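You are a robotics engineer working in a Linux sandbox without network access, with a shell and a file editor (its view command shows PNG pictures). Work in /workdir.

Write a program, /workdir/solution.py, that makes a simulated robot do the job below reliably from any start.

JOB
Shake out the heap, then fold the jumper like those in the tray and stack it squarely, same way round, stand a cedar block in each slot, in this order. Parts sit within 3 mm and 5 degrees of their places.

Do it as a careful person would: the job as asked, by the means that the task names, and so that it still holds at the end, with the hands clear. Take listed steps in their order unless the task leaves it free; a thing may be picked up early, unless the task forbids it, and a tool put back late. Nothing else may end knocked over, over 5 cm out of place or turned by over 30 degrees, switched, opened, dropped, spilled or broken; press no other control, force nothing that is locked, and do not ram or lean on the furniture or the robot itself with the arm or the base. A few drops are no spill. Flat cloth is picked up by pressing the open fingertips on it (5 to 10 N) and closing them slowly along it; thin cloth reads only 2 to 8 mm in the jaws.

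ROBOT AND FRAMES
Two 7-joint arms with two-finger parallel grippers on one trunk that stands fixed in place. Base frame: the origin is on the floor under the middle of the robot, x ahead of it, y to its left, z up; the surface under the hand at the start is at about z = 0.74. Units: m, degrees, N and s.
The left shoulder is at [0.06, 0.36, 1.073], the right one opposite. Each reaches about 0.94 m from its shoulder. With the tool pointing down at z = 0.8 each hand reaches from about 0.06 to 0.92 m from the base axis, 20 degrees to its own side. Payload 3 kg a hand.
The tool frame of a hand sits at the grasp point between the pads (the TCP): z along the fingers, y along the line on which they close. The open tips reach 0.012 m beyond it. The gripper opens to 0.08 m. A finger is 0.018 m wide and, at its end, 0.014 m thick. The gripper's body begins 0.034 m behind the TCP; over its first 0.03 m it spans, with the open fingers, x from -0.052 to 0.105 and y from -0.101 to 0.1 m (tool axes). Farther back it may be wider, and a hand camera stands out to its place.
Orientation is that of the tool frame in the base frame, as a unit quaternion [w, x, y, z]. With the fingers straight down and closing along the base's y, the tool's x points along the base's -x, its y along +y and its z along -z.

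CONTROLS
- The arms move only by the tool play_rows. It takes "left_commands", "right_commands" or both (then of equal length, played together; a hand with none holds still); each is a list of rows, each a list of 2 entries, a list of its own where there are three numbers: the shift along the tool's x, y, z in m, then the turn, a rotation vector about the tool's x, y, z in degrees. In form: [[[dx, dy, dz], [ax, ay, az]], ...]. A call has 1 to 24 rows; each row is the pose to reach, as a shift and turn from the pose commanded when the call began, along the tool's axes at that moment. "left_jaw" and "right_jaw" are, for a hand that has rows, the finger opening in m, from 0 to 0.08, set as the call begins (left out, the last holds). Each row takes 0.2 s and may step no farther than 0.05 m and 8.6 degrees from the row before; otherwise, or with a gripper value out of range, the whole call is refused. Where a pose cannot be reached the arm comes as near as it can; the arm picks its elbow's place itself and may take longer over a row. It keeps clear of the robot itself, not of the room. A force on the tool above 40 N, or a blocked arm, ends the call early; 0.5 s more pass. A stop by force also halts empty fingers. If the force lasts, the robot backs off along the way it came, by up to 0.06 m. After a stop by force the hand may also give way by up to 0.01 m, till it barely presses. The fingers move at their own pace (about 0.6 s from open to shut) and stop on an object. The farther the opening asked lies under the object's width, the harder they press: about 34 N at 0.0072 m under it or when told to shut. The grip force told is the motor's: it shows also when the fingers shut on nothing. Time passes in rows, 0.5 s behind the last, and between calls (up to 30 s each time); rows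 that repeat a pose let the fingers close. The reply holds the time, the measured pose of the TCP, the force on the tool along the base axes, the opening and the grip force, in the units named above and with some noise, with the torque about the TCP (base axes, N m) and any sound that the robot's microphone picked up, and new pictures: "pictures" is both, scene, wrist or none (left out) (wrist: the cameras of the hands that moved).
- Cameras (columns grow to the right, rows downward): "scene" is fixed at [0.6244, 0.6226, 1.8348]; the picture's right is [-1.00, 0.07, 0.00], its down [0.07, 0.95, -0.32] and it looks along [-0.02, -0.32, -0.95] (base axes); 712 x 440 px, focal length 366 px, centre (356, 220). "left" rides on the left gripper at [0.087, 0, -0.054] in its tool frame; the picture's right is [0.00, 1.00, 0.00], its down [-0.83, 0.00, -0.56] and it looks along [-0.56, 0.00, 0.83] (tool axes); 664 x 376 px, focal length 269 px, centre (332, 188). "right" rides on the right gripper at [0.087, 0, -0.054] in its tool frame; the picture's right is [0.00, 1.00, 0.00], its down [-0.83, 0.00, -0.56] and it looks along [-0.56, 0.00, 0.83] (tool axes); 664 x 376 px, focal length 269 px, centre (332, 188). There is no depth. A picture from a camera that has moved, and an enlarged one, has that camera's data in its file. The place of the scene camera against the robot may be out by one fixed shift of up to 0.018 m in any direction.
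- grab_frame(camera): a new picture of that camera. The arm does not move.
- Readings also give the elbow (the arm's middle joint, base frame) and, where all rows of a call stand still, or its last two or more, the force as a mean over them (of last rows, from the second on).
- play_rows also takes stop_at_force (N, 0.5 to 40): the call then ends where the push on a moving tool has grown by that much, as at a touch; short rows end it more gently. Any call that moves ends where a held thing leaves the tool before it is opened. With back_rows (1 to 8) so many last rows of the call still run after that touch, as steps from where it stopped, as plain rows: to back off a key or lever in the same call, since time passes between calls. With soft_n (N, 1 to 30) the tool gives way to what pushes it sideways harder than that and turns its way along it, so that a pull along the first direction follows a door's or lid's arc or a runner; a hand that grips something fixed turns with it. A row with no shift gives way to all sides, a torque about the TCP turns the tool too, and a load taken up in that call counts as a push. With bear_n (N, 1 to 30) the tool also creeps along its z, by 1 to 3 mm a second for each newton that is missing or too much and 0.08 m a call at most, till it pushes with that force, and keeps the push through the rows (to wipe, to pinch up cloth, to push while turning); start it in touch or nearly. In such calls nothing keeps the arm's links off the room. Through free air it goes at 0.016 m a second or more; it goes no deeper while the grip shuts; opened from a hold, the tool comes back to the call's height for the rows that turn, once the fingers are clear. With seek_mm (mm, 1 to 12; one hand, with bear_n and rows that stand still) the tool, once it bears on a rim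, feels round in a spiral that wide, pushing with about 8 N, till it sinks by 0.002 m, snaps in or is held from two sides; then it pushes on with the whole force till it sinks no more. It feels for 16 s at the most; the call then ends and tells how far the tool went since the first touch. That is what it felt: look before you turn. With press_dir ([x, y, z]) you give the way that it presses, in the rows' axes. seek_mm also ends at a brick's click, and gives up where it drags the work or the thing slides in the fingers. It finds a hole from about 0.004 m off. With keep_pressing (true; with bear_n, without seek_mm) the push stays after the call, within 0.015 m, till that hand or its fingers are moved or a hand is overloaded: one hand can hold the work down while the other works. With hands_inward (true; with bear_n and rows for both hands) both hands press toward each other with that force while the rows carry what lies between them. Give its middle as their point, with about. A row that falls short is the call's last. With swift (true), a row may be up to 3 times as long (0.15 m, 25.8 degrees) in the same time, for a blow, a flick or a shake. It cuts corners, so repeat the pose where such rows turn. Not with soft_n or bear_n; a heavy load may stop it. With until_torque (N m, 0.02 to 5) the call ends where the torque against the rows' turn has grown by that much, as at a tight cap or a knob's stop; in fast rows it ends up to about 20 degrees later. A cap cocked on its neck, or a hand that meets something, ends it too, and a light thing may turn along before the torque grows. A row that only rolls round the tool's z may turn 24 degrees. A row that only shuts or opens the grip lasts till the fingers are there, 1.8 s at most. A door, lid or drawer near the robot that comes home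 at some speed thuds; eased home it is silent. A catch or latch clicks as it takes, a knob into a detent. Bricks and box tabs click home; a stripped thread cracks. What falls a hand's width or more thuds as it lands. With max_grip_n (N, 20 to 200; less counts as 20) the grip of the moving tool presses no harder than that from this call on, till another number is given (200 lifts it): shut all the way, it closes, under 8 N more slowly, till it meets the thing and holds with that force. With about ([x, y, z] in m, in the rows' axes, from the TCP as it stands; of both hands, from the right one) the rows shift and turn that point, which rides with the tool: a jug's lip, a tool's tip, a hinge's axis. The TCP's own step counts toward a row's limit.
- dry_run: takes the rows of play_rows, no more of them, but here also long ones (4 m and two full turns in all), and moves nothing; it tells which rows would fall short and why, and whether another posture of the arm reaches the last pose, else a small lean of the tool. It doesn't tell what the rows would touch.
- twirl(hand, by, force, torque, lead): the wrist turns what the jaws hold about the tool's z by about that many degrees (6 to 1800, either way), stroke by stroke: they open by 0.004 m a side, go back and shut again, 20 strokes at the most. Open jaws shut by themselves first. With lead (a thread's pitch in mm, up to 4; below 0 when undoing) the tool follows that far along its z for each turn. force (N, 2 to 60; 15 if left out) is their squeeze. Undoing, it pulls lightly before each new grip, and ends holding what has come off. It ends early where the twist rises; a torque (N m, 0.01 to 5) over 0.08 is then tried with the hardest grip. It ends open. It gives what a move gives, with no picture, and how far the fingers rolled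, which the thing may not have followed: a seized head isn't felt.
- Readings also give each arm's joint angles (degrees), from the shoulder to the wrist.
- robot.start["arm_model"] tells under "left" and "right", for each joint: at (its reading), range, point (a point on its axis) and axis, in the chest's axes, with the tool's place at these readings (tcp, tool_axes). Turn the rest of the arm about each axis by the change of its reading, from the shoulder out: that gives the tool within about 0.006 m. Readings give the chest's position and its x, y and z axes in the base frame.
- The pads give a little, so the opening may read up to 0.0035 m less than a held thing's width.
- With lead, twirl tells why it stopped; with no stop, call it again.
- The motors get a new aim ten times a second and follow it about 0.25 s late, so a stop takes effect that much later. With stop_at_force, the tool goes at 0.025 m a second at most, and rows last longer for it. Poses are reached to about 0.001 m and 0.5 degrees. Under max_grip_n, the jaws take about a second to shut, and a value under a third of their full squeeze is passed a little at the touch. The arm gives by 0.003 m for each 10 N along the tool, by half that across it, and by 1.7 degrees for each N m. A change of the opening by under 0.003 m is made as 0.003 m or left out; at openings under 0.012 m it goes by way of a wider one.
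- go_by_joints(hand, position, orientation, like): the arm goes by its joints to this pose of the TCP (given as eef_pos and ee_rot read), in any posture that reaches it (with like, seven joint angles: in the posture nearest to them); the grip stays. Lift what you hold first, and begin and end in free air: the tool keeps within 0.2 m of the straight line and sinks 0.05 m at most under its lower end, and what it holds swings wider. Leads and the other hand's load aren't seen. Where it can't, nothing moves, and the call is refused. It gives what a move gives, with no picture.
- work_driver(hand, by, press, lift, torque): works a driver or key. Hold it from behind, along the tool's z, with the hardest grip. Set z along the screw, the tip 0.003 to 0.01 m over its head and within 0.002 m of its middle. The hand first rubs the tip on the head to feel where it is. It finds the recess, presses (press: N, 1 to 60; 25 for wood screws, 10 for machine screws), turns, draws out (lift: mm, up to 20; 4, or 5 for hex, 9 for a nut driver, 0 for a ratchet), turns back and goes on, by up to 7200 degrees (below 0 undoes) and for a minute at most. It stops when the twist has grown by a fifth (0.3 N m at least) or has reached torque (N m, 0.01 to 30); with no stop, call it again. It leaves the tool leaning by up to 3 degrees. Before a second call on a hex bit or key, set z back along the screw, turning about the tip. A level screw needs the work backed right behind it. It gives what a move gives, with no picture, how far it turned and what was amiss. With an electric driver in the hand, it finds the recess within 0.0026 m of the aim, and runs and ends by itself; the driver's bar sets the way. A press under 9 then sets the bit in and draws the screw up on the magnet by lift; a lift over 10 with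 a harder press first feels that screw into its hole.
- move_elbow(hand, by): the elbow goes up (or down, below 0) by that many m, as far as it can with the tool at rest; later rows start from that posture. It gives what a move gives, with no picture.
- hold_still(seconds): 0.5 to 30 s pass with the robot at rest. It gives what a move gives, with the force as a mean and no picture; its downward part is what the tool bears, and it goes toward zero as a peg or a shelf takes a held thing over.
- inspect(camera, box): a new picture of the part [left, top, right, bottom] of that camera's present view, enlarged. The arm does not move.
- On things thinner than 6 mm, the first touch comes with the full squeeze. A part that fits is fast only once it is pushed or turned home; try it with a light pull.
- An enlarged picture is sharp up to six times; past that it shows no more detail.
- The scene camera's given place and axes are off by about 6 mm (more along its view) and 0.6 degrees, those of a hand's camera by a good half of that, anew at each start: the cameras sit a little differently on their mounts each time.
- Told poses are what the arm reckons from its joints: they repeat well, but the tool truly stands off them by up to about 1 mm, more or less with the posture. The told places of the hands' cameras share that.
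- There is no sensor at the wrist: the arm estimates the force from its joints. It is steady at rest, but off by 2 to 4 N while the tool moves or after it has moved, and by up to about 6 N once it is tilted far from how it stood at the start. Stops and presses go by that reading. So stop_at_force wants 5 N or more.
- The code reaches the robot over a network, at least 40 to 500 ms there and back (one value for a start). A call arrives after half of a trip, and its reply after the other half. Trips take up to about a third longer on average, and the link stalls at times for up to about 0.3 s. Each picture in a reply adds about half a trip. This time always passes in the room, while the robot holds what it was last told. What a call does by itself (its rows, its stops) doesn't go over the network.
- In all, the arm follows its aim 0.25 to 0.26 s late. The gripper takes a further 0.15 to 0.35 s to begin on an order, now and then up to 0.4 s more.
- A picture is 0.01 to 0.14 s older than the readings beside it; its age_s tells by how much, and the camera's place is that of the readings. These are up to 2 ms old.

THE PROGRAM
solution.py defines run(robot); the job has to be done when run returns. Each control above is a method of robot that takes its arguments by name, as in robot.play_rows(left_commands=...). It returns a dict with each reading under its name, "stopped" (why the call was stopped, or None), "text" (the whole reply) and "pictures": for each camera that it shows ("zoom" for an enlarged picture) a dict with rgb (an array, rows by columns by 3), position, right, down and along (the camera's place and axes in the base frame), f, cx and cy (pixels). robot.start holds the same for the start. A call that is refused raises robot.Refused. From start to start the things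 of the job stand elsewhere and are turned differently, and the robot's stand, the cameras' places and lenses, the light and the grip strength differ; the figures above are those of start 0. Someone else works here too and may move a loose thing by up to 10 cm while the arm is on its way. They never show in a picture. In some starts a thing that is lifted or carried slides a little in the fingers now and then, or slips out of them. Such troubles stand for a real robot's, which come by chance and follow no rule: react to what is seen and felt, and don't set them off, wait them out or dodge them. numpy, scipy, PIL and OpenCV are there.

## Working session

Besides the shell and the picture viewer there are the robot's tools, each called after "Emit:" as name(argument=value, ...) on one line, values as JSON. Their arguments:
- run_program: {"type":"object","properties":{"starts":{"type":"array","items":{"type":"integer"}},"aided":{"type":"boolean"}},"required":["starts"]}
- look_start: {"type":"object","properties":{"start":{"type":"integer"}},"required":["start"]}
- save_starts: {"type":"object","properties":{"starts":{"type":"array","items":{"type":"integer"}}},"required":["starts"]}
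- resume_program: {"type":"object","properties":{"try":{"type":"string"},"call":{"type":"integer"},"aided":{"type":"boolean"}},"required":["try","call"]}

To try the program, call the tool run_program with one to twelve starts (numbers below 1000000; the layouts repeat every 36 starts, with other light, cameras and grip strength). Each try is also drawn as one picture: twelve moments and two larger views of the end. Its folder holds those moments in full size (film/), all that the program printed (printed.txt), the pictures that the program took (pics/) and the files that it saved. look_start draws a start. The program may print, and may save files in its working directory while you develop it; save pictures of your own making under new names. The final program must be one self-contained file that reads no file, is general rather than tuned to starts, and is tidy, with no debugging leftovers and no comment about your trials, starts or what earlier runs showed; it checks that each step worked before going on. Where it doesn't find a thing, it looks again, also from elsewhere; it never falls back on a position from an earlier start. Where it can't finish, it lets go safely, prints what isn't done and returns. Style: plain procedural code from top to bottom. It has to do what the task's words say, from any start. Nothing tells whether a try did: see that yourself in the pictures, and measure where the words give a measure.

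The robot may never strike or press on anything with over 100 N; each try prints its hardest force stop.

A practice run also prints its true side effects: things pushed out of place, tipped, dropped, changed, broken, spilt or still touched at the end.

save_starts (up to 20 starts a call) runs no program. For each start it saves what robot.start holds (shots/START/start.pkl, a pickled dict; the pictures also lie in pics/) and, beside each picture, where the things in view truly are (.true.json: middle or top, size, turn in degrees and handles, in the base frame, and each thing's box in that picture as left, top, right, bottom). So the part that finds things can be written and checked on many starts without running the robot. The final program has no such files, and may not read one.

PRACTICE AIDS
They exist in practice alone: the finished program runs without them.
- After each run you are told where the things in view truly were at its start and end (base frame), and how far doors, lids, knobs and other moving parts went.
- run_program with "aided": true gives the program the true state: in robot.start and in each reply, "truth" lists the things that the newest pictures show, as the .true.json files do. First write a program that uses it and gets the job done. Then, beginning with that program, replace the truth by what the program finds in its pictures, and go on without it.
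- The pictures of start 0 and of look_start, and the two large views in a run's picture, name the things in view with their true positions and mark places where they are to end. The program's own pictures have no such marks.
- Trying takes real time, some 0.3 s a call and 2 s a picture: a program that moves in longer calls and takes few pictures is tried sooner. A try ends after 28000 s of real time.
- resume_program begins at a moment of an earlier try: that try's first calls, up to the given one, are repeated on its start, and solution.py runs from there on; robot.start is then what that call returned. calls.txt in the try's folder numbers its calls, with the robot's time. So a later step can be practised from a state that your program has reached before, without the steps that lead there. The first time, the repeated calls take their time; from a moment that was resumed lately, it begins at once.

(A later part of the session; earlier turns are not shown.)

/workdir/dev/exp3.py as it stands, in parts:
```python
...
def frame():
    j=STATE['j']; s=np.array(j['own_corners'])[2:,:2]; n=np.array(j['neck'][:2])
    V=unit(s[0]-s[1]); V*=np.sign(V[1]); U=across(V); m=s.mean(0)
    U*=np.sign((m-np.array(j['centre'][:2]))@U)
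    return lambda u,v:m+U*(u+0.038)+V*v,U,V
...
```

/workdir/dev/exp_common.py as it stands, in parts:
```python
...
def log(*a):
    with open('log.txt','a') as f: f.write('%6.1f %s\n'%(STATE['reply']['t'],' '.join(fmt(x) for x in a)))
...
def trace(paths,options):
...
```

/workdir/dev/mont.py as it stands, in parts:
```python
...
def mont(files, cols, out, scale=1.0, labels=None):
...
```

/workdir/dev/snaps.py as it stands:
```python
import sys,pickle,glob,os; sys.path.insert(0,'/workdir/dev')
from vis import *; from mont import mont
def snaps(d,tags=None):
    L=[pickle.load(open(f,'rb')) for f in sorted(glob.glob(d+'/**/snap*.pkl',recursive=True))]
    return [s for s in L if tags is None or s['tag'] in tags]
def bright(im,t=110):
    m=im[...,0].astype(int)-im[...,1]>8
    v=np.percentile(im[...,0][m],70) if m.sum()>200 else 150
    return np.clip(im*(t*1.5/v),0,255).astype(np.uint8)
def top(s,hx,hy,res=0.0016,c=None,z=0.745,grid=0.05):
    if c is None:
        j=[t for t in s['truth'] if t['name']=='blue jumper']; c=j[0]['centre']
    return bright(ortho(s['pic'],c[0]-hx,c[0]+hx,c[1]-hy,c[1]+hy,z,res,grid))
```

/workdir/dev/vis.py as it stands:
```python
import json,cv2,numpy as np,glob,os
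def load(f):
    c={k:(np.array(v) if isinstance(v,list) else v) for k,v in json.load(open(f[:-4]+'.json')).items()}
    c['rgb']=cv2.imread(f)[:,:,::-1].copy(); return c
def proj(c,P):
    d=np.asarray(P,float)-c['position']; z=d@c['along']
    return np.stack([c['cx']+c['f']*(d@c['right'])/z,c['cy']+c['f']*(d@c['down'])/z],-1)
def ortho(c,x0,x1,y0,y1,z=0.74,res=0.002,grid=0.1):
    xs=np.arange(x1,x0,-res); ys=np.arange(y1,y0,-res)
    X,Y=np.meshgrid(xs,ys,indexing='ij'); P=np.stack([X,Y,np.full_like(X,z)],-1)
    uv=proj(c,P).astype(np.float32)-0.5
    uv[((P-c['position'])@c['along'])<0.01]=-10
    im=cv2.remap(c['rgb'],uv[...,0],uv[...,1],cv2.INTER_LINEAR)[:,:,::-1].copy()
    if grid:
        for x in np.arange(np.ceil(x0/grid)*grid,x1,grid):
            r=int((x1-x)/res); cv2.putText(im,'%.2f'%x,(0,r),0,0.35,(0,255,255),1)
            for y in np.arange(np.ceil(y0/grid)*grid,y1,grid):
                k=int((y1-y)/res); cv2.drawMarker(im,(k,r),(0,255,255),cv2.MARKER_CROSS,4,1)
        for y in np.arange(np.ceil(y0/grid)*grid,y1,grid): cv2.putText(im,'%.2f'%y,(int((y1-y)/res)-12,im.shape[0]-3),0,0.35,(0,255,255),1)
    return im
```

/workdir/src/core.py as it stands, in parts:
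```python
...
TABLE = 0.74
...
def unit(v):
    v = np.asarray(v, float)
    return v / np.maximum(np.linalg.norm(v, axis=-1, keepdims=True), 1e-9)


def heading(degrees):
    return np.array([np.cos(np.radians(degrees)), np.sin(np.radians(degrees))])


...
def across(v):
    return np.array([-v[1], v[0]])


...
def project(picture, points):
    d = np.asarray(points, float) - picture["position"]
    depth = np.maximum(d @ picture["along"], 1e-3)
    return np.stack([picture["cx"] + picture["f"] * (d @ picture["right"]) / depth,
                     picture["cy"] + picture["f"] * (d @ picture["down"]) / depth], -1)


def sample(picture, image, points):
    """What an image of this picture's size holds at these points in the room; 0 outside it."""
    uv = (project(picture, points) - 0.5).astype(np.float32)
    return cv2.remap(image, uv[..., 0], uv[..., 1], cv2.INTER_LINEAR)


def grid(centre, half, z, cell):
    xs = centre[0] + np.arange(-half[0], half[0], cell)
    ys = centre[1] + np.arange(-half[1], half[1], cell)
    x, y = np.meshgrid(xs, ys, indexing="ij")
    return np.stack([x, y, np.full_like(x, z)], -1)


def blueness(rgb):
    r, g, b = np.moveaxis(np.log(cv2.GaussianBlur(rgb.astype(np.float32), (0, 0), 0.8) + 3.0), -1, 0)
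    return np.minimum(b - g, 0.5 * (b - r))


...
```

```bash
cd /workdir; cat > dev/tr.sh <<'E'
#!/bin/bash
# compact trace: tr.sh dir [from] [to]
sed -E 's/<run<[a-z_<>]* / /; s/F\[[^]]*\] //g; s/\{.*\}//; s/, /,/g; s/hand out of reach,approached as far as the arm can: row [0-9]+//; s/ \(1 is at the shoulder\)//' $1/trace.txt | sed -n "${2:-1},${3:-999}p" | cut -c1-${4:-260}
E
chmod +x dev/tr.sh; for d in runs/009_*; do echo $d; grep -E "trouble|refused" $d/log.txt | cut -c1-200; dev/tr.sh $d | grep -E "STOP|SHORT" | head -3; done; dev/tr.sh runs/009_start15 1 23 170
```

```text
runs/009_start13
runs/009_start15
runs/009_start2
  87.2 trouble an arm cannot follow its way
 32   84.4 move n6  | l [0.346,-0.391,0.861,-90,0,-10] w0.0305 q[54,60,24,63,-21,52,-14] | r [0.322,-0.527,0.84,90,0,10] w0.0302 q[11,-9,-49,168,3,23,-130]  SHORT ['left  (row 6: the arm would meet the other arm; short by 0.031 m and 0.0 degrees)']
 33   85.3 move n1  | l [0.346,-0.391,0.861,-90,0,-10] w0.0305 q[54,60,24,63,-21,52,-14] | r [0.322,-0.528,0.839,90,0,10] w0.0302 q[12,-8,-50,168,5,23,-131]  SHORT ['left  (row 1: the arm would meet the other arm; short by 0.031 m and 0.0 degrees)']
 34   86.1 move n1  | l [0.342,-0.391,0.858,-90,0,-10] w0.0305 q[54,60,24,64,-21,51,-13] | r [0.322,-0.528,0.84,90,0,10] w0.0302 q[12,-9,-50,168,4,24,-131]  SHORT ['left  (row 1: the arm would meet the other arm; short by 0.026 m and 0.0 degrees)']
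runs/009_start34
runs/009_start4
  92.7 trouble an arm cannot follow its way
 32   89.9 move n6  | l [0.386,-0.342,0.854,-90,0,-10] w0.0304 q[48,54,22,75,-18,46,-18] | r [0.372,-0.478,0.84,90,0,10] w0.0301 q[17,-4,-40,165,17,23,-129]  SHORT ['left  (row 6: the arm would meet the other arm; short by 0.02 m and 0.0 degrees)']
 33   91.1 move n1  | l [0.387,-0.342,0.854,-90,0,-10] w0.0304 q[48,54,22,75,-18,46,-18] | r [0.372,-0.478,0.84,90,0,10] w0.0301 q[23,-4,-46,165,16,23,-127]  SHORT ['left  (row 1: the arm would meet the other arm; short by 0.02 m and 0.0 degrees)']
 34   91.9 move n1  | l [0.383,-0.342,0.851,-90,0,-10] w0.0304 q[48,54,22,76,-18,45,-17] | r [0.373,-0.478,0.84,90,0,10] w0.0301 q[24,-4,-46,165,16,23,-128]  SHORT ['left  (row 1: the arm would meet the other arm; short by 0.015 m and 0.0 degrees)']
  1    1.5 move n2  | l [0.566,0.213,1.0,0,0,0] w0.0295 q[10,1,6,128,0,51,16] | r [0.606,-0.342,1.0,0,0,0] w0.0305 q[3,5,-1,124,0,52,2]  
  2    4.8 run<<module><_run_code n0  | l [0.401,0.679,1.1,0,0,0] w0.0295 q[-43,-15,0,131,0,64,-43]  
  3    6.8 run<<module><_run_code n0  | r [0.4,-0.32,1.1,0,0,0] w0.0305 q[6,-39,0,150,0,68,6]  
  4   10.5 run<<module><_run_code n0  | l [0.413,0.305,0.9,-90,0,-12] w0.0295 q[30,-15,-26,164,12,29,-95]  
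  5   12.8 run<<module><_run_code n0  | r [0.413,0.055,0.9,90,0,12] w0.0305 q[29,13,20,135,9,25,-50]  
  6   14.2 move n4  | l [0.414,0.254,0.764,-90,0,-12] w0.0295 q[40,20,-16,152,77,16,-141] | r [0.413,0.105,0.764,90,0,12] w0.0305 q[37,36,14,124,0,12,-42]  
  7   17.5 move n9  | l [0.71,0.256,0.784,-90,0,-12] w0.0295 q[29,46,-24,99,44,44,-112] | r [0.711,0.107,0.784,90,0,12] w0.0305 q[27,68,12,56,-1,50,-58]  
  8   20.1 move n6  | l [0.565,0.255,0.774,-90,0,-12] w0.0295 q[35,31,-22,130,53,29,-122] | r [0.564,0.105,0.773,90,0,12] w0.0305 q[30,47,12,100,0,27,-52]  
  9   24.6 move n16  | l [0.493,-0.184,1.01,-90,0,-12] w0.0295 q[68,26,-21,96,21,52,-52] | r [0.492,-0.336,1.011,90,0,12] w0.0305 q[-2,-15,1,145,16,52,-100]  
 10   27.2 move n6  | l [0.322,-0.187,0.84,-90,0,-12] w0.0295 q[78,28,-13,121,28,23,-48] | r [0.323,-0.335,0.84,90,-16,10] w0.0305 q[1,-9,1,169,18,37,-104]  
 11   28.4 move n3  | l [0.322,-0.154,0.949,-90,0,-12] w0.0295 q[81,11,-18,128,17,32,-40] | r [0.321,-0.365,0.949,90,-10,12] w0.0305 q[-5,-35,-3,170,11,58,-104]  
 12   29.6 move n2  | l [0.323,-0.154,1.0,-90,0,-12] w0.0295 q[80,5,-19,126,12,38,-36] | r [0.322,-0.365,1.0,90,-10,12] w0.0305 q[-5,-42,-3,166,9,68,-102]  
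 13   34.0 run<<module><_run_code n0  | l [0.4,0.68,1.1,0,0,0] w0.0295 q[-43,-15,-1,131,0,64,-43]  
 14   37.4 run<<module><_run_code n0  | r [0.4,-0.32,1.1,0,0,0] w0.0305 q[6,-39,0,150,0,69,6]  
 15   40.5 run<<module><_run_code n0  | l [0.413,0.298,0.9,-90,0,-15] w0.0295 q[37,-16,-33,164,14,28,-97]  
 16   42.9 run<<module><_run_code n0  | r [0.413,0.062,0.9,90,0,15] w0.0305 q[23,14,26,135,11,22,-52]  
 17   44.5 move n4  | l [0.413,0.248,0.763,-90,0,-15] w0.0295 q[51,21,-27,151,83,23,-145] | r [0.413,0.112,0.764,90,0,15] w0.0305 q[35,37,17,124,0,9,-43]  
 18   47.3 move n10  | l [0.71,0.249,0.783,-90,0,-15] w0.0295 q[34,49,-31,98,54,49,-117] | r [0.71,0.113,0.784,90,0,15] w0.0305 q[25,68,16,57,-2,48,-59]  
 19   49.3 move n6  | l [0.564,0.247,0.774,-90,0,-15] w0.0295 q[43,33,-30,128,63,34,-129] | r [0.565,0.113,0.774,90,0,15] w0.0305 q[26,48,18,100,-2,25,-52]  
 20   53.9 move n16  | l [0.493,-0.189,1.012,-90,0,-15] w0.0295 q[76,27,-30,97,30,51,-58] | r [0.491,-0.327,1.01,90,0,15] w0.0305 q[-6,-15,6,145,22,52,-104]  
 21   56.5 move n6  | l [0.321,-0.192,0.84,-90,0,-15] w0.0295 q[87,30,-21,120,43,23,-59] | r [0.322,-0.331,0.84,90,-17,13] w0.0305 q[-4,-8,6,169,23,38,-108]  
 22   57.8 move n3  | l [0.322,-0.162,0.95,-90,0,-15] w0.0295 q[93,12,-30,128,26,30,-47] | r [0.321,-0.358,0.95,90,-10,15] w0.0305 q[-9,-35,2,170,17,59,-108]  
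 23   59.0 move n2  | l [0.321,-0.162,1.0,-90,0,-15] w0.0295 q[94,6,-32,127,18,36,-41] | r [0.32,-0.358,1.0,90,-10,15] w0.0305 q[-10,-42,1,166,15,69,-106]  
```

```bash
cd /workdir; cat > tmp/v.py <<'E'
import sys; sys.path.insert(0,'dev')
from snaps import *
S=snaps('runs/006_start4',['cal']); S9=snaps('runs/006_start9',['cal'])
ims=[s['pic']['rgb'][:,:,::-1].copy() for s in (S[0],S[1],S[2],S[3],S9[5],S9[8])]
mont(ims,2,'view/a.png',1.15)
E
python3 tmp/v.py
```

```text
(no output)
```

View /workdir/view/a.png

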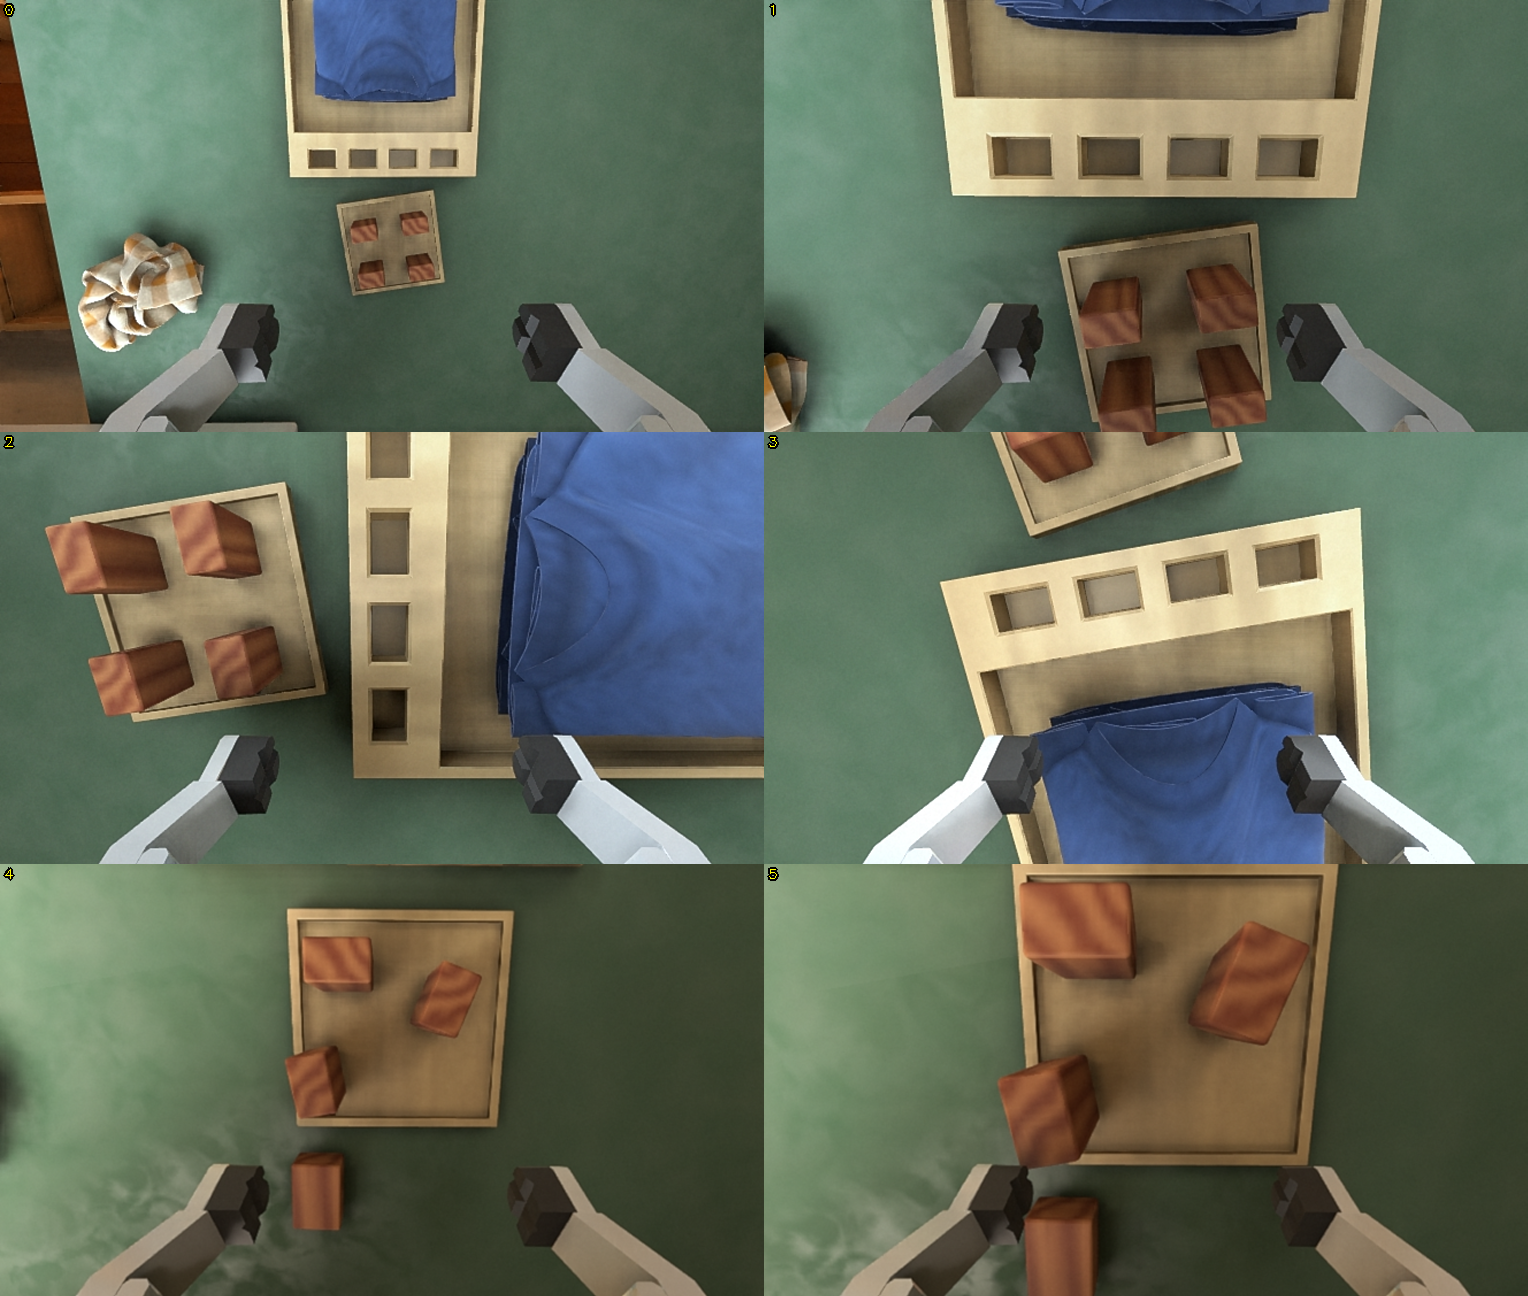

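```bash
cd /workdir; cat > src/tray.py <<'E'
# ---------------------------------------------------------------- the tray
# A place is [x, y, turn]. The tray's own x runs toward its slots.

TRAY_TOP = TABLE + 0.03
TRAY_HALF = np.array([0.16, 0.125])
SLOTS = np.array([[0.1355, 0.0535 * (k - 1.5)] for k in range(4)])
SLOT_HALF = np.array([0.0137, 0.0197])
PILE_HALF = 0.092
PILE_TOP = TABLE + 0.059


def placed(place, points):
    """Points of a thing's own frame, in the room."""
    way = heading(place[2])
    points = np.asarray(points, float)
    return place[:2] + points[..., :1] * way + points[..., 1:2] * across(way)


def own(place, points):
    """Points of the room, in a thing's own frame."""
    way = heading(place[2])
    return (np.asarray(points)[..., :2] - place[:2]) @ np.array([way, across(way)]).T


def raised(points, z):
    return np.concatenate([points, np.full_like(points[..., :1], z)], -1)


def rectangle_edge(centre, half, spacing):
    """Points along a rectangle, short of its corners, and the outward normal at each."""
    points, normals = [], []
    for normal in np.array([[1, 0], [0, 1], [-1, 0], [0, -1]]):
        reach = abs(across(normal)) @ half - 0.004
        for along in np.linspace(-reach, reach, int(2 * reach / spacing) + 2):
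            points.append(centre + normal * half + across(normal) * along)
            normals.append(normal)
    return np.array(points), np.array(normals)


def tray_edges():
    """The edges of the tray's bright top face, with normals that point off it."""
    holes = [rectangle_edge(slot, SLOT_HALF, 0.005) for slot in SLOTS]
    holes.append(rectangle_edge(np.array([-0.0205, 0.0]), np.array([0.1315, 0.117]), 0.012))
    parts = [rectangle_edge(np.zeros(2), TRAY_HALF, 0.008)] + [(p, -n) for p, n in holes]
    return np.concatenate([p for p, n in parts]), np.concatenate([n for p, n in parts])


def corrected(picture, mount):
    """The picture with its camera shifted (m) and turned (radians) on its mount."""
    axes = np.array([picture["right"], picture["down"], picture["along"]])
    right, down, along = Rotation.from_rotvec(mount[3:]).as_matrix().T @ axes
    return dict(picture, position=picture["position"] + mount[:3] @ axes, right=right, down=down, along=along)


def in_view(picture, points):
    """Whether these points show in a hand's picture, clear of its border and of the fingers."""
    u, v = np.moveaxis(project(picture, points), -1, 0)
    height, width = picture["rgb"].shape[:2]
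    return (u > 4) & (u < width - 4) & (v > 4) & (v < 0.67 * height)


def paleness(rgb):
    return cv2.GaussianBlur(np.log(rgb[..., 0].astype(np.float32) + 12.0), (0, 0), 0.6)


def find_tray_edges(picture, place, span):
    """Tray edges that show within span of where they should be: points, pixels, pixel normals."""
    points, normals = tray_edges()
    offsets = np.linspace(-span, span, 41)
    lines = raised(placed(place, points[:, None] + normals[:, None] * offsets[:, None]), TRAY_TOP)
    fall = -np.gradient(sample(picture, paleness(picture["rgb"]), lines), axis=1)
    fall = ndimage.gaussian_filter1d(fall, 1.0, axis=1)
    peak = np.argmax(fall, axis=1)
    weight = np.maximum(fall - 0.6 * fall.max(1, keepdims=True), 0) * (abs(np.arange(41) - peak[:, None]) < 6)
    shift = weight @ offsets / (weight.sum(1) + 1e-9)
    found = raised(placed(place, points + normals * shift[:, None]), TRAY_TOP)
    good = in_view(picture, lines).all(1) & (abs(peak - 20) < 18) & (fall.max(1) / span > 5.0)
    good &= sample(picture, blueness(picture["rgb"]), lines).max(1) < 0.07
    pixels = project(picture, found)
    tangents = project(picture, raised(placed(place, points + normals * shift[:, None]
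                                              + 0.001 * across(normals.T).T), TRAY_TOP)) - pixels
    return points[good], pixels[good], unit(across(tangents.T).T)[good]


def fit_tray(pictures, place, calibrate=False):
    """The tray's place, the camera's shift on its mount if asked, and how many edge points fit."""
    values = np.r_[place, np.zeros(6)]
    scale = np.array([0.004] * 3 + [0.007] * 3) * (1.0 if calibrate else 1e-4)

    def misfit(values):
        errors = [((project(corrected(picture, values[3:] * scale), raised(placed(values, points), TRAY_TOP))
                    - pixels) * normals).sum(1) for picture, (points, pixels, normals) in zip(pictures, edges)]
        return np.concatenate(errors + [0.5 * values[3:], 1e-3 * (values[:3] - place)])

    for span, tolerance in ((0.012, 3.0), (0.008, 1.5), (0.005, 0.7), (0.004, 0.4)):
        edges = [find_tray_edges(corrected(picture, values[3:] * scale), values, span) for picture in pictures]
        values = least_squares(misfit, values, loss="cauchy", f_scale=tolerance, x_scale=[0.003] * 2 + [1] * 7,
                               max_nfev=12).x
    return values[:3], values[3:] * scale, int((abs(misfit(values)[:-9]) < 1.0).sum())
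E
cat > tmp/t.py <<'E'
import sys,time; sys.path.insert(0,'dev')
from snaps import snaps,mont
exec(open('src/core.py').read()); exec(open('src/tray.py').read())
for d,c in (('runs/006_start4',(0.482,-0.41)),('runs/006_start9',(0.432,-0.36))):
    S=snaps(d,['cal']); P=[s['pic'] for s in S]
    for idx in ([0],[1],[2],[3],[4]): 
        pl,m,n=fit_tray([P[i] for i in idx],np.r_[c,0]+[0.004,-0.003,1]); print(idx,((pl-np.r_[c,0])*[1000,1000,1]).round(2),n)
    for idx in ([0,1,2,3,4],[1,2,3],[1,3],[1,2],[0,1,3],[1,2,4]):
        t=time.time(); pl,m,n=fit_tray([P[i] for i in idx],np.r_[c,0]+[0.004,-0.003,1],True); print(idx,((pl-np.r_[c,0])*[1000,1000,1]).round(2),(m[:3]*1000).round(1),np.degrees(m[3:]).round(2),n,round(time.time()-t,2))
    pl,m,n=fit_tray(P[:5],np.r_[c,0],True)
    pts,nr=tray_edges()
    # mean offset by edge class
    acc={}
    for p in P[1:5]:
        q=corrected(p,m); a,px,nn=find_tray_edges(q,pl,0.004)
        ray=q['along']+((px[:,0]-q['cx'])/q['f'])[:,None]*q['right']+((px[:,1]-q['cy'])/q['f'])[:,None]*q['down']
        w=own(pl,q['position']+ray*((TRAY_TOP-q['position'][2])/ray[:,2])[:,None])
        for k in range(len(a)):
            i=np.argmin(np.linalg.norm(pts-a[k],axis=1)); ax=int(abs(nr[i][1])); acc.setdefault((ax,round(a[k][ax],4)),[]).append(w[k][ax]-a[k][ax])
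    print({(k[0],float(k[1])):(round(1000*float(np.median(v)),2),len(v)) for k,v in sorted(acc.items())})
E
python3 tmp/t.py
```

```text
[0] [-2.1   2.16 -0.09] 147
[1] [-1.94  2.11  0.02] 64
[2] [-4.59 -4.56 -0.08] 38
[3] [ 0.9  -4.07 -0.06] 65
[4] [3.64 2.87 0.01] 57
[0, 1, 2, 3, 4] [ 0.15 -0.98  0.06] [-5.9  1.8 -1.3] [-0.09  0.38 -0.01] 392 0.2
[1, 2, 3] [ 0.09 -0.84 -0.  ] [-5.4  1.7 -1.3] [-0.13  0.25  0.03] 181 0.12
[1, 3] [ 0.09 -0.85 -0.  ] [-4.8  1.5 -1.4] [-0.16  0.13  0.02] 155 0.09
[1, 2] [ 0.19 -2.76 -0.13] [-0.2  1.8 -1.4] [-0.12 -1.33 -0.01] 123 0.08
[0, 1, 3] [ 0.13 -0.89  0.01] [-6.   1.8 -1.2] [-0.09  0.39  0.04] 307 0.12
[1, 2, 4] [ 0.18 -2.91 -0.07] [-0.6  2.6 -1.1] [ 0.15 -1.24  0.01] 186 0.12
{(0, 0.1218): (2.51, 117), (0, 0.1492): (-1.98, 115), (0, 0.16): (-0.03, 108), (1, -0.125): (-0.07, 44), (1, -0.117): (0.43, 21), (1, -0.1): (2.12, 10), (1, -0.0606): (-2.35, 20), (1, -0.0464): (2.0, 20), (1, -0.007): (-2.24, 20), (1, 0.007): (0.29, 20), (1, 0.0464): (-2.16, 20), (1, 0.0606): (1.62, 20), (1, 0.1): (-2.16, 10), (1, 0.117): (-0.49, 7), (1, 0.125): (0.04, 25)}
[0] [-2.54  4.14 -0.31] 132
[1] [-2.14  3.78 -0.29] 73
[2] [-1.25 -4.32 -0.38] 38
[3] [ 3.65 -2.16 -0.38] 74
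[4] [ 2.49  5.23 -0.2 ] 53
[0, 1, 2, 3, 4] [ 1.04  1.15 -0.35] [-2.2  2.6  0.7] [-0.14 -0.11  0.01] 339 0.25
[1, 2, 3] [ 0.97  1.22 -0.39] [-1.2  2.3  0.6] [-0.22 -0.33 -0.03] 161 0.15
[1, 3] [ 0.99  1.1  -0.33] [-3.1  2.4  0.6] [-0.2   0.08  0.01] 143 0.11
[1, 2] [ 1.13 -0.7  -0.48] [3.6 3.1 0.9] [-0.04 -1.85 -0.01] 117 0.11
[0, 1, 3] [ 0.99  1.14 -0.35] [-2.6  2.6  0.7] [-0.13 -0.05 -0.  ] 270 0.15
[1, 2, 4] [ 1.15 -0.89 -0.43] [3.2 3.6 1.1] [ 0.11 -1.74 -0.03] 172 0.15
{(0, 0.1218): (2.75, 89), (0, 0.1492): (-2.41, 116), (0, 0.16): (0.01, 107), (1, -0.125): (-0.06, 45), (1, -0.117): (0.72, 21), (1, -0.1): (2.38, 10), (1, -0.0606): (-2.26, 20), (1, -0.0464): (2.28, 20), (1, -0.007): (-2.38, 20), (1, 0.007): (0.86, 20), (1, 0.0464): (-2.31, 20), (1, 0.0606): (1.59, 20), (1, 0.1): (-2.42, 10), (1, 0.117): (-0.65, 7), (1, 0.125): (0.03, 25)}
```

```bash
cd /workdir; cat > tmp/t2.py <<'E'
import sys,time; sys.path.insert(0,'dev')
from snaps import snaps,mont
exec(open('src/core.py').read()); exec(open('src/tray.py').read())
S=snaps('runs/006_start4',['cal']); P=[s['pic'] for s in S]
pl,m,n=fit_tray(P[:5],np.array([0.482,-0.41,0]),True)
ims=[]
for p in (P[1],P[3],P[2]):
    q=corrected(p,m); G=grid((0.11,0.055),(0.06,0.08),0,0.00025)
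    im=sample(q,q['rgb'],raised(placed(pl,G[...,:2]),TRAY_TOP))[:,:,::-1].copy()
    for x in np.arange(0.06,0.171,0.01): r=int((x-0.05)/0.00025); cv2.line(im,(0,r),(14,r),(0,0,255)); cv2.putText(im,'%.2f'%x,(16,r+4),0,0.35,(0,0,255))
    pts,_=tray_edges()
    for a in pts: cv2.circle(im,(int((a[1]+0.025)/0.00025),int((a[0]-0.05)/0.00025)),1,(255,0,0),-1)
    ims.append(im)
    G=np.stack([np.arange(0.09,0.17,0.001),np.full(80,0.027)],-1)[None]
    print(sample(q,q['rgb'],raised(placed(pl,G),TRAY_TOP))[0,:,0].tolist())
mont(ims,3,'view/a.png',0.85)
E
python3 tmp/t2.py
```

```text
Traceback (most recent call last):
  File "/workdir/tmp/t2.py", line 14, in <module>
    G=np.stack([np.arange(0.09,0.17,0.001),np.full(80,0.027)],-1)[None]
      ~~~~~~~~^^^^^^^^^^^^^^^^^^^^^^^^^^^^^^^^^^^^^^^^^^^^^^^^^^^
ValueError: all input arrays must have the same shape
```

View /workdir/view/a.png

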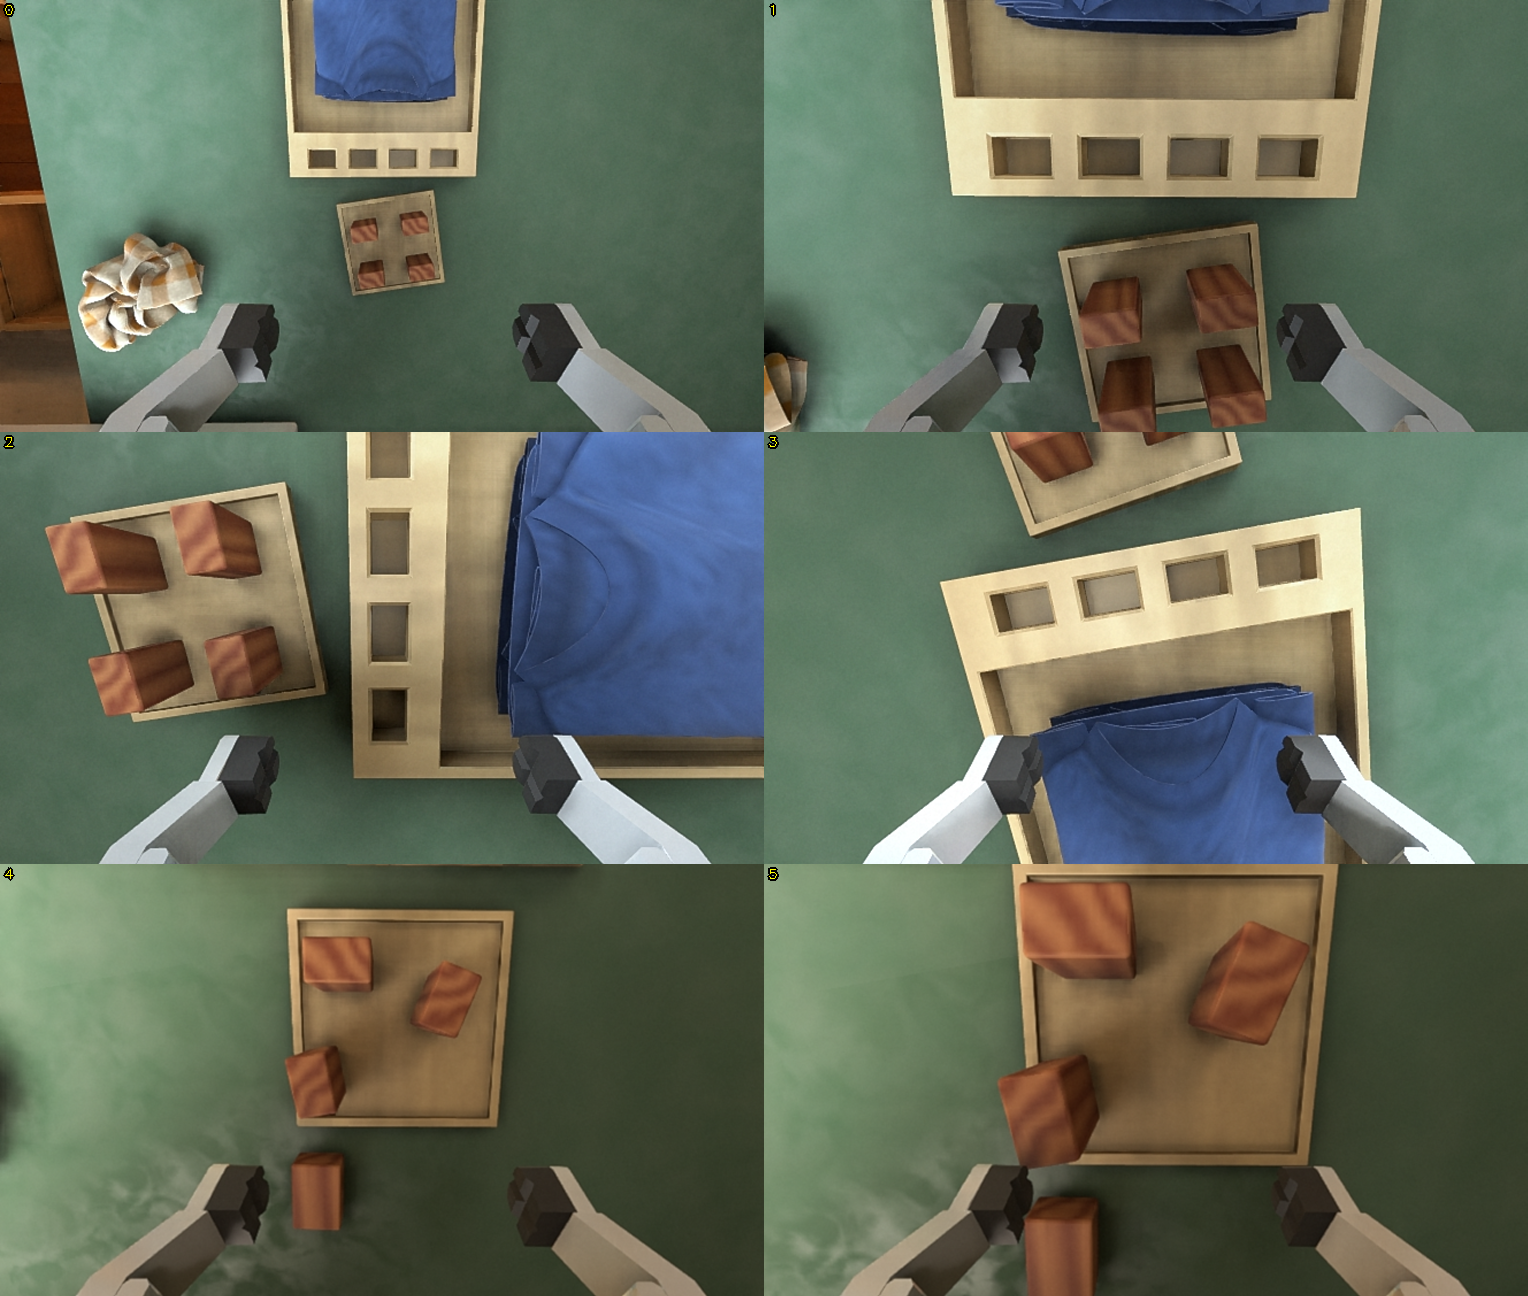

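```bash
cd /workdir; sed -i '/G=np.stack/d; /print(sample/d' tmp/t2.py; python3 tmp/t2.py && echo ok
```

```text
ok
```

View /workdir/view/a.png

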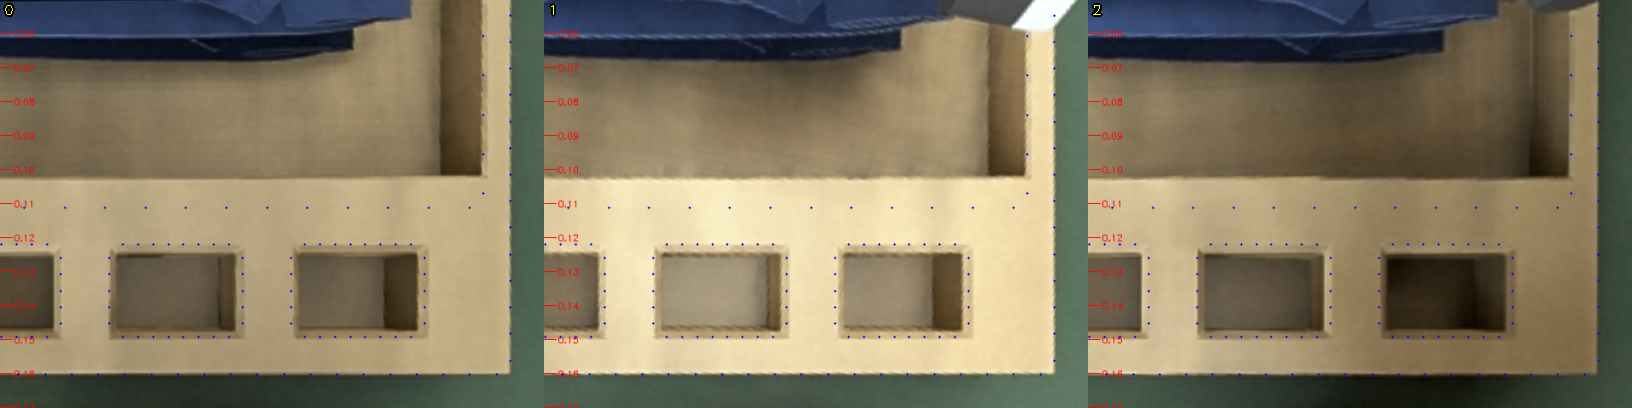

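```bash
cd /workdir; cat > src/tray.py <<'E'
# ---------------------------------------------------------------- the tray
# A place is [x, y, turn]. The tray's own x runs toward its slots.

TRAY_TOP = TABLE + 0.03
TRAY_HALF = np.array([0.16, 0.125])
SLOTS = np.array([[0.1357, 0.0535 * (k - 1.5)] for k in range(4)])
PILE_HALF = 0.092
PILE_TOP = TABLE + 0.059


def placed(place, points):
    """Points of a thing's own frame, in the room; a height stays as it is."""
    way = heading(place[2])
    points = np.array(points, float)
    points[..., :2] = place[:2] + points[..., :2] @ np.array([way, across(way)])
    return points


def own(place, points):
    """Points of the room, in a thing's own frame."""
    way = heading(place[2])
    return (np.asarray(points)[..., :2] - place[:2]) @ np.array([way, across(way)]).T


def rectangle_edge(centre, half, z, spacing):
    """Points along a level rectangle, short of its corners, and the outward normal at each."""
    points, normals = [], []
    for normal in np.array([[1, 0], [0, 1], [-1, 0], [0, -1]]):
        reach = abs(across(normal)) @ half - 0.004
        for along in np.linspace(-reach, reach, int(2 * reach / spacing) + 2):
            points.append(np.r_[centre + normal * half + across(normal) * along, z])
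            normals.append(np.r_[normal, 0.0])
    return np.array(points), np.array(normals)


def tray_edges():
    """The edges of the tray's bright top face, with normals that point off it."""
    holes = [rectangle_edge(slot, np.array([0.0116, 0.0176]), TRAY_TOP - 0.002, 0.005) for slot in SLOTS]
    holes.append(rectangle_edge((-0.025, 0.0), np.array([0.127, 0.1168]), TRAY_TOP, 0.012))
    parts = [rectangle_edge((0.0, 0.0), TRAY_HALF, TRAY_TOP, 0.008)] + [(p, -n) for p, n in holes]
    return np.concatenate([p for p, n in parts]), np.concatenate([n for p, n in parts])


def paleness(rgb):
    return cv2.GaussianBlur(np.log(rgb[..., 0].astype(np.float32) + 12.0), (0, 0), 0.6)


def find_edges(picture, image, points, normals, span):
    """Where the image falls most steeply along each normal: the pixel, its normal, the fall."""
    offsets = np.linspace(-span, span, 41)
    lines = points[:, None] + normals[:, None] * offsets[:, None]
    fall = ndimage.gaussian_filter1d(-np.gradient(sample(picture, image, lines), axis=1), 1.0, axis=1)
    peak = np.argmax(fall, axis=1)
    weight = np.maximum(fall - 0.6 * fall.max(1, keepdims=True), 0) * (abs(np.arange(41) - peak[:, None]) < 6)
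    found = points + normals * (weight @ offsets / (weight.sum(1) + 1e-9))[:, None]
    pixels = project(picture, found)
    tangents = project(picture, found + 0.001 * np.cross(normals, [0.0, 0.0, 1.0])) - pixels
    clear = in_view(picture, lines).all(1) & (abs(peak - 20) < 18)
    return pixels, unit(across(tangents.T).T), clear * fall.max(1) * 20 / span


def fit_tray(pictures, place, calibrate=False):
    """The tray's place, the camera's shift on its mount if asked, and how many edge points fit."""
    points, normals = tray_edges()
    images = [paleness(picture["rgb"]) for picture in pictures]
    scale = np.array([0.004] * 3 + [0.007] * 3) * (1.0 if calibrate else 1e-4)
    values = np.r_[place, np.zeros(6)]

    def misfit(values):
        errors = []
        for picture, (pixels, ways, fall) in zip(pictures, edges):
            model = project(corrected(picture, values[3:] * scale), placed(values, points))
            errors.append(((model - pixels) * ways).sum(1)[fall > 80.0])
        return np.concatenate(errors + [0.5 * values[3:], 1e-3 * (values[:3] - place)])

    for span, tolerance in ((0.012, 3.0), (0.008, 1.5), (0.005, 0.7), (0.004, 0.4)):
        edges = [find_edges(corrected(picture, values[3:] * scale), image, placed(values, points),
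                            placed([0, 0, values[2]], normals), span) for picture, image in zip(pictures, images)]
        values = least_squares(misfit, values, loss="cauchy", f_scale=tolerance,
                               x_scale=[0.003] * 2 + [1.0] * 7, max_nfev=12).x
    return values[:3], values[3:] * scale, int((abs(misfit(values)[:-9]) < 1.0).sum())
E
python3 - <<'E'
s=open('src/core.py').read()
s=s.replace('''def grid(''','''def in_view(picture, points):
    """Whether these points show in a hand's picture, clear of its border and of the fingers."""
    u, v = np.moveaxis(project(picture, points), -1, 0)
    height, width = picture["rgb"].shape[:2]
    return (u > 4) & (u < width - 4) & (v > 4) & (v < 0.67 * height)


def corrected(picture, mount):
    """The picture with its camera shifted (m) and turned (radians) on its mount."""
    axes = np.array([picture["right"], picture["down"], picture["along"]])
    right, down, along = Rotation.from_rotvec(mount[3:]).as_matrix().T @ axes
    return dict(picture, position=picture["position"] + mount[:3] @ axes, right=right, down=down, along=along)


def grid(''')
open('src/core.py','w').write(s)
E
cat > tmp/t.py <<'E'
import sys,time; sys.path.insert(0,'dev')
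from snaps import snaps,mont
exec(open('src/core.py').read()); exec(open('src/tray.py').read())
for d,c in (('runs/006_start4',(0.482,-0.41)),('runs/006_start9',(0.432,-0.36))):
    S=snaps(d,['cal']); P=[s['pic'] for s in S]
    for idx in ([0,1,2,3,4],[1,2,3],[1,3],[0,1,3],[0,2,4],[1,2,4]):
        t=time.time(); pl,m,n=fit_tray([P[i] for i in idx],np.r_[c,0]+[0.004,-0.003,1],True); print(idx,((pl-np.r_[c,0])*[1000,1000,1]).round(2),(m[:3]*1000).round(1),np.degrees(m[3:]).round(2),n,round(time.time()-t,2))
    pl,m,n=fit_tray(P[:5],np.r_[c,0],True)
    for i in range(5): 
        q,_,n=fit_tray([corrected(P[i],m)],np.r_[c,0]+[0.004,-0.003,1]); print(i,((q-np.r_[c,0])*[1000,1000,1]).round(2),n)
E
python3 tmp/t.py; python3 - <<'E'
import json
for s in (0,5,17,21,33): 
    T=[t for c in ['scene','left','right'] for t in json.load(open(f'/workdir/shots/{s}/pics/000_{c}.true.json'))['things'] if t['name'] in('woollens tray',)]
    print(s,T[0]['centre'],T[0]['yaw'])
E
```

```text
[0, 1, 2, 3, 4] [ 0.19 -0.98  0.01] [-5.9  1.5 -1.3] [-0.17  0.37  0.03] 737 0.11
[1, 2, 3] [ 0.17 -0.89 -0.02] [-5.7  1.6 -1.2] [-0.13  0.32  0.04] 420 0.07
[1, 3] [ 0.16 -0.91 -0.  ] [-5.6  1.6 -1.3] [-0.15  0.31  0.03] 316 0.05
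[0, 1, 3] [ 0.17 -0.96  0.02] [-6.   1.5 -1.2] [-0.16  0.39  0.03] 516 0.08
[0, 2, 4] [ 0.26 -1.19  0.01] [-5.8  1.7 -1.2] [-0.15  0.34  0.02] 419 0.07
[1, 2, 4] [ 0.25 -1.22  0.01] [-5.2  2.  -1.2] [-0.07  0.15  0.02] 375 0.07
0 [ 0.22 -1.06  0.02] 201
1 [ 0.17 -0.97  0.03] 154
2 [ 0.23 -1.2  -0.05] 98
3 [ 0.17 -0.95  0.01] 161
4 [ 0.23 -0.96  0.02] 118
[0, 1, 2, 3, 4] [ 1.04  1.2  -0.4 ] [-2.4  2.5  0.7] [-0.18 -0.09  0.05] 751 0.12
[1, 2, 3] [ 1.    1.21 -0.4 ] [-1.4  2.4  0.6] [-0.2  -0.29 -0.  ] 392 0.08
[1, 3] [ 1.    1.08 -0.34] [-3.3  2.5  0.7] [-0.19  0.12  0.02] 305 0.06
[0, 1, 3] [ 0.99  1.13 -0.37] [-2.8  2.6  0.7] [-0.15 -0.    0.01] 528 0.07
[0, 2, 4] [ 1.25  1.18 -0.38] [-2.2  2.5  1.1] [-0.19 -0.09 -0.  ] 429 0.08
[1, 2, 4] [ 1.25  0.96 -0.27] [-2.   3.4  1. ] [ 0.03 -0.16 -0.04] 368 0.07
0 [ 1.11  1.25 -0.51] 223
1 [ 0.97  1.19 -0.35] 145
2 [ 1.4   1.15 -0.43] 79
3 [ 0.97  1.25 -0.46] 160
4 [ 1.09  1.2  -0.34] 132
0 [0.432, -0.06, 0.755] -90.0
5 [0.432, -0.36, 0.755] -90.0
17 [0.482, -0.31, 0.755] -90.0
21 [0.382, -0.71, 0.755] -90.0
33 [0.432, -0.26, 0.755] -90.0
```

```bash
cd /workdir; cat > tmp/col.py <<'E'
import sys,json,pickle; sys.path.insert(0,'dev')
from snaps import snaps,mont
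exec(open('src/core.py').read()); exec(open('src/tray.py').read())
R={k:[] for k in ('block','board','bar','table','towel')}
for s in range(36):
    d=pickle.load(open(f'shots/{s}/start.pkl','rb'))
    for c in ('right','left'):
        p=d['pictures'][c]; p={k:np.array(v) if isinstance(v,list) else v for k,v in p.items()}
        T=json.load(open(f'shots/{s}/pics/000_{c}.true.json'))['things']
        f=cv2.GaussianBlur(p['rgb'].astype(np.float32),(0,0),0.8); red=np.log(f[...,0]+6)-np.log(f[...,1]+6)
        def at(k,P):
            P=np.array(P,float)[None]
            if in_view(p,P).all(): R[k].append((float(np.median(sample(p,red,P))),s))
        for t in T:
            x,y,z=t['centre']
            if t['name']=='cedar block': at('block',[[x,y,z+0.01]])
            if t['name']=='cedar block board': at('board',[[x-0.067,y,0.752],[x,y-0.067,0.752],[x,y+0.067,0.752]])
            if t['name']=='woollens tray': at('bar',[[x+0.111,y+k,0.77] for k in (-0.05,0,0.05)]); at('table',[[x+0.1,y+0.2,0.74]])
            if t['name']=='towel':
                G=grid((x,y),(0.04,0.04),0.77,0.003)
                if in_view(p,G).all(): R['towel'].append((float(np.percentile(sample(p,red,G),95)),s))
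for k,v in R.items(): print(k,len(v),np.percentile([a for a,b in v],[0,5,50,95,100]).round(2) if v else '')
S=snaps('runs/006_start4',['pre','held','over','placed'])[:4]
mont([s['pic']['rgb'][:,:,::-1].copy() for s in S],2,'view/a.png',0.9,[s['tag'] for s in S])
E
python3 tmp/col.py
```

```text
block 165 [0.32 0.38 0.49 0.6  0.66]
board 37 [0.06 0.07 0.14 0.22 0.25]
bar 32 [-0.    0.    0.09  0.16  0.19]
table 57 [-0.3  -0.28 -0.22 -0.17 -0.15]
towel 2 [0.36 0.36 0.37 0.38 0.38]
```

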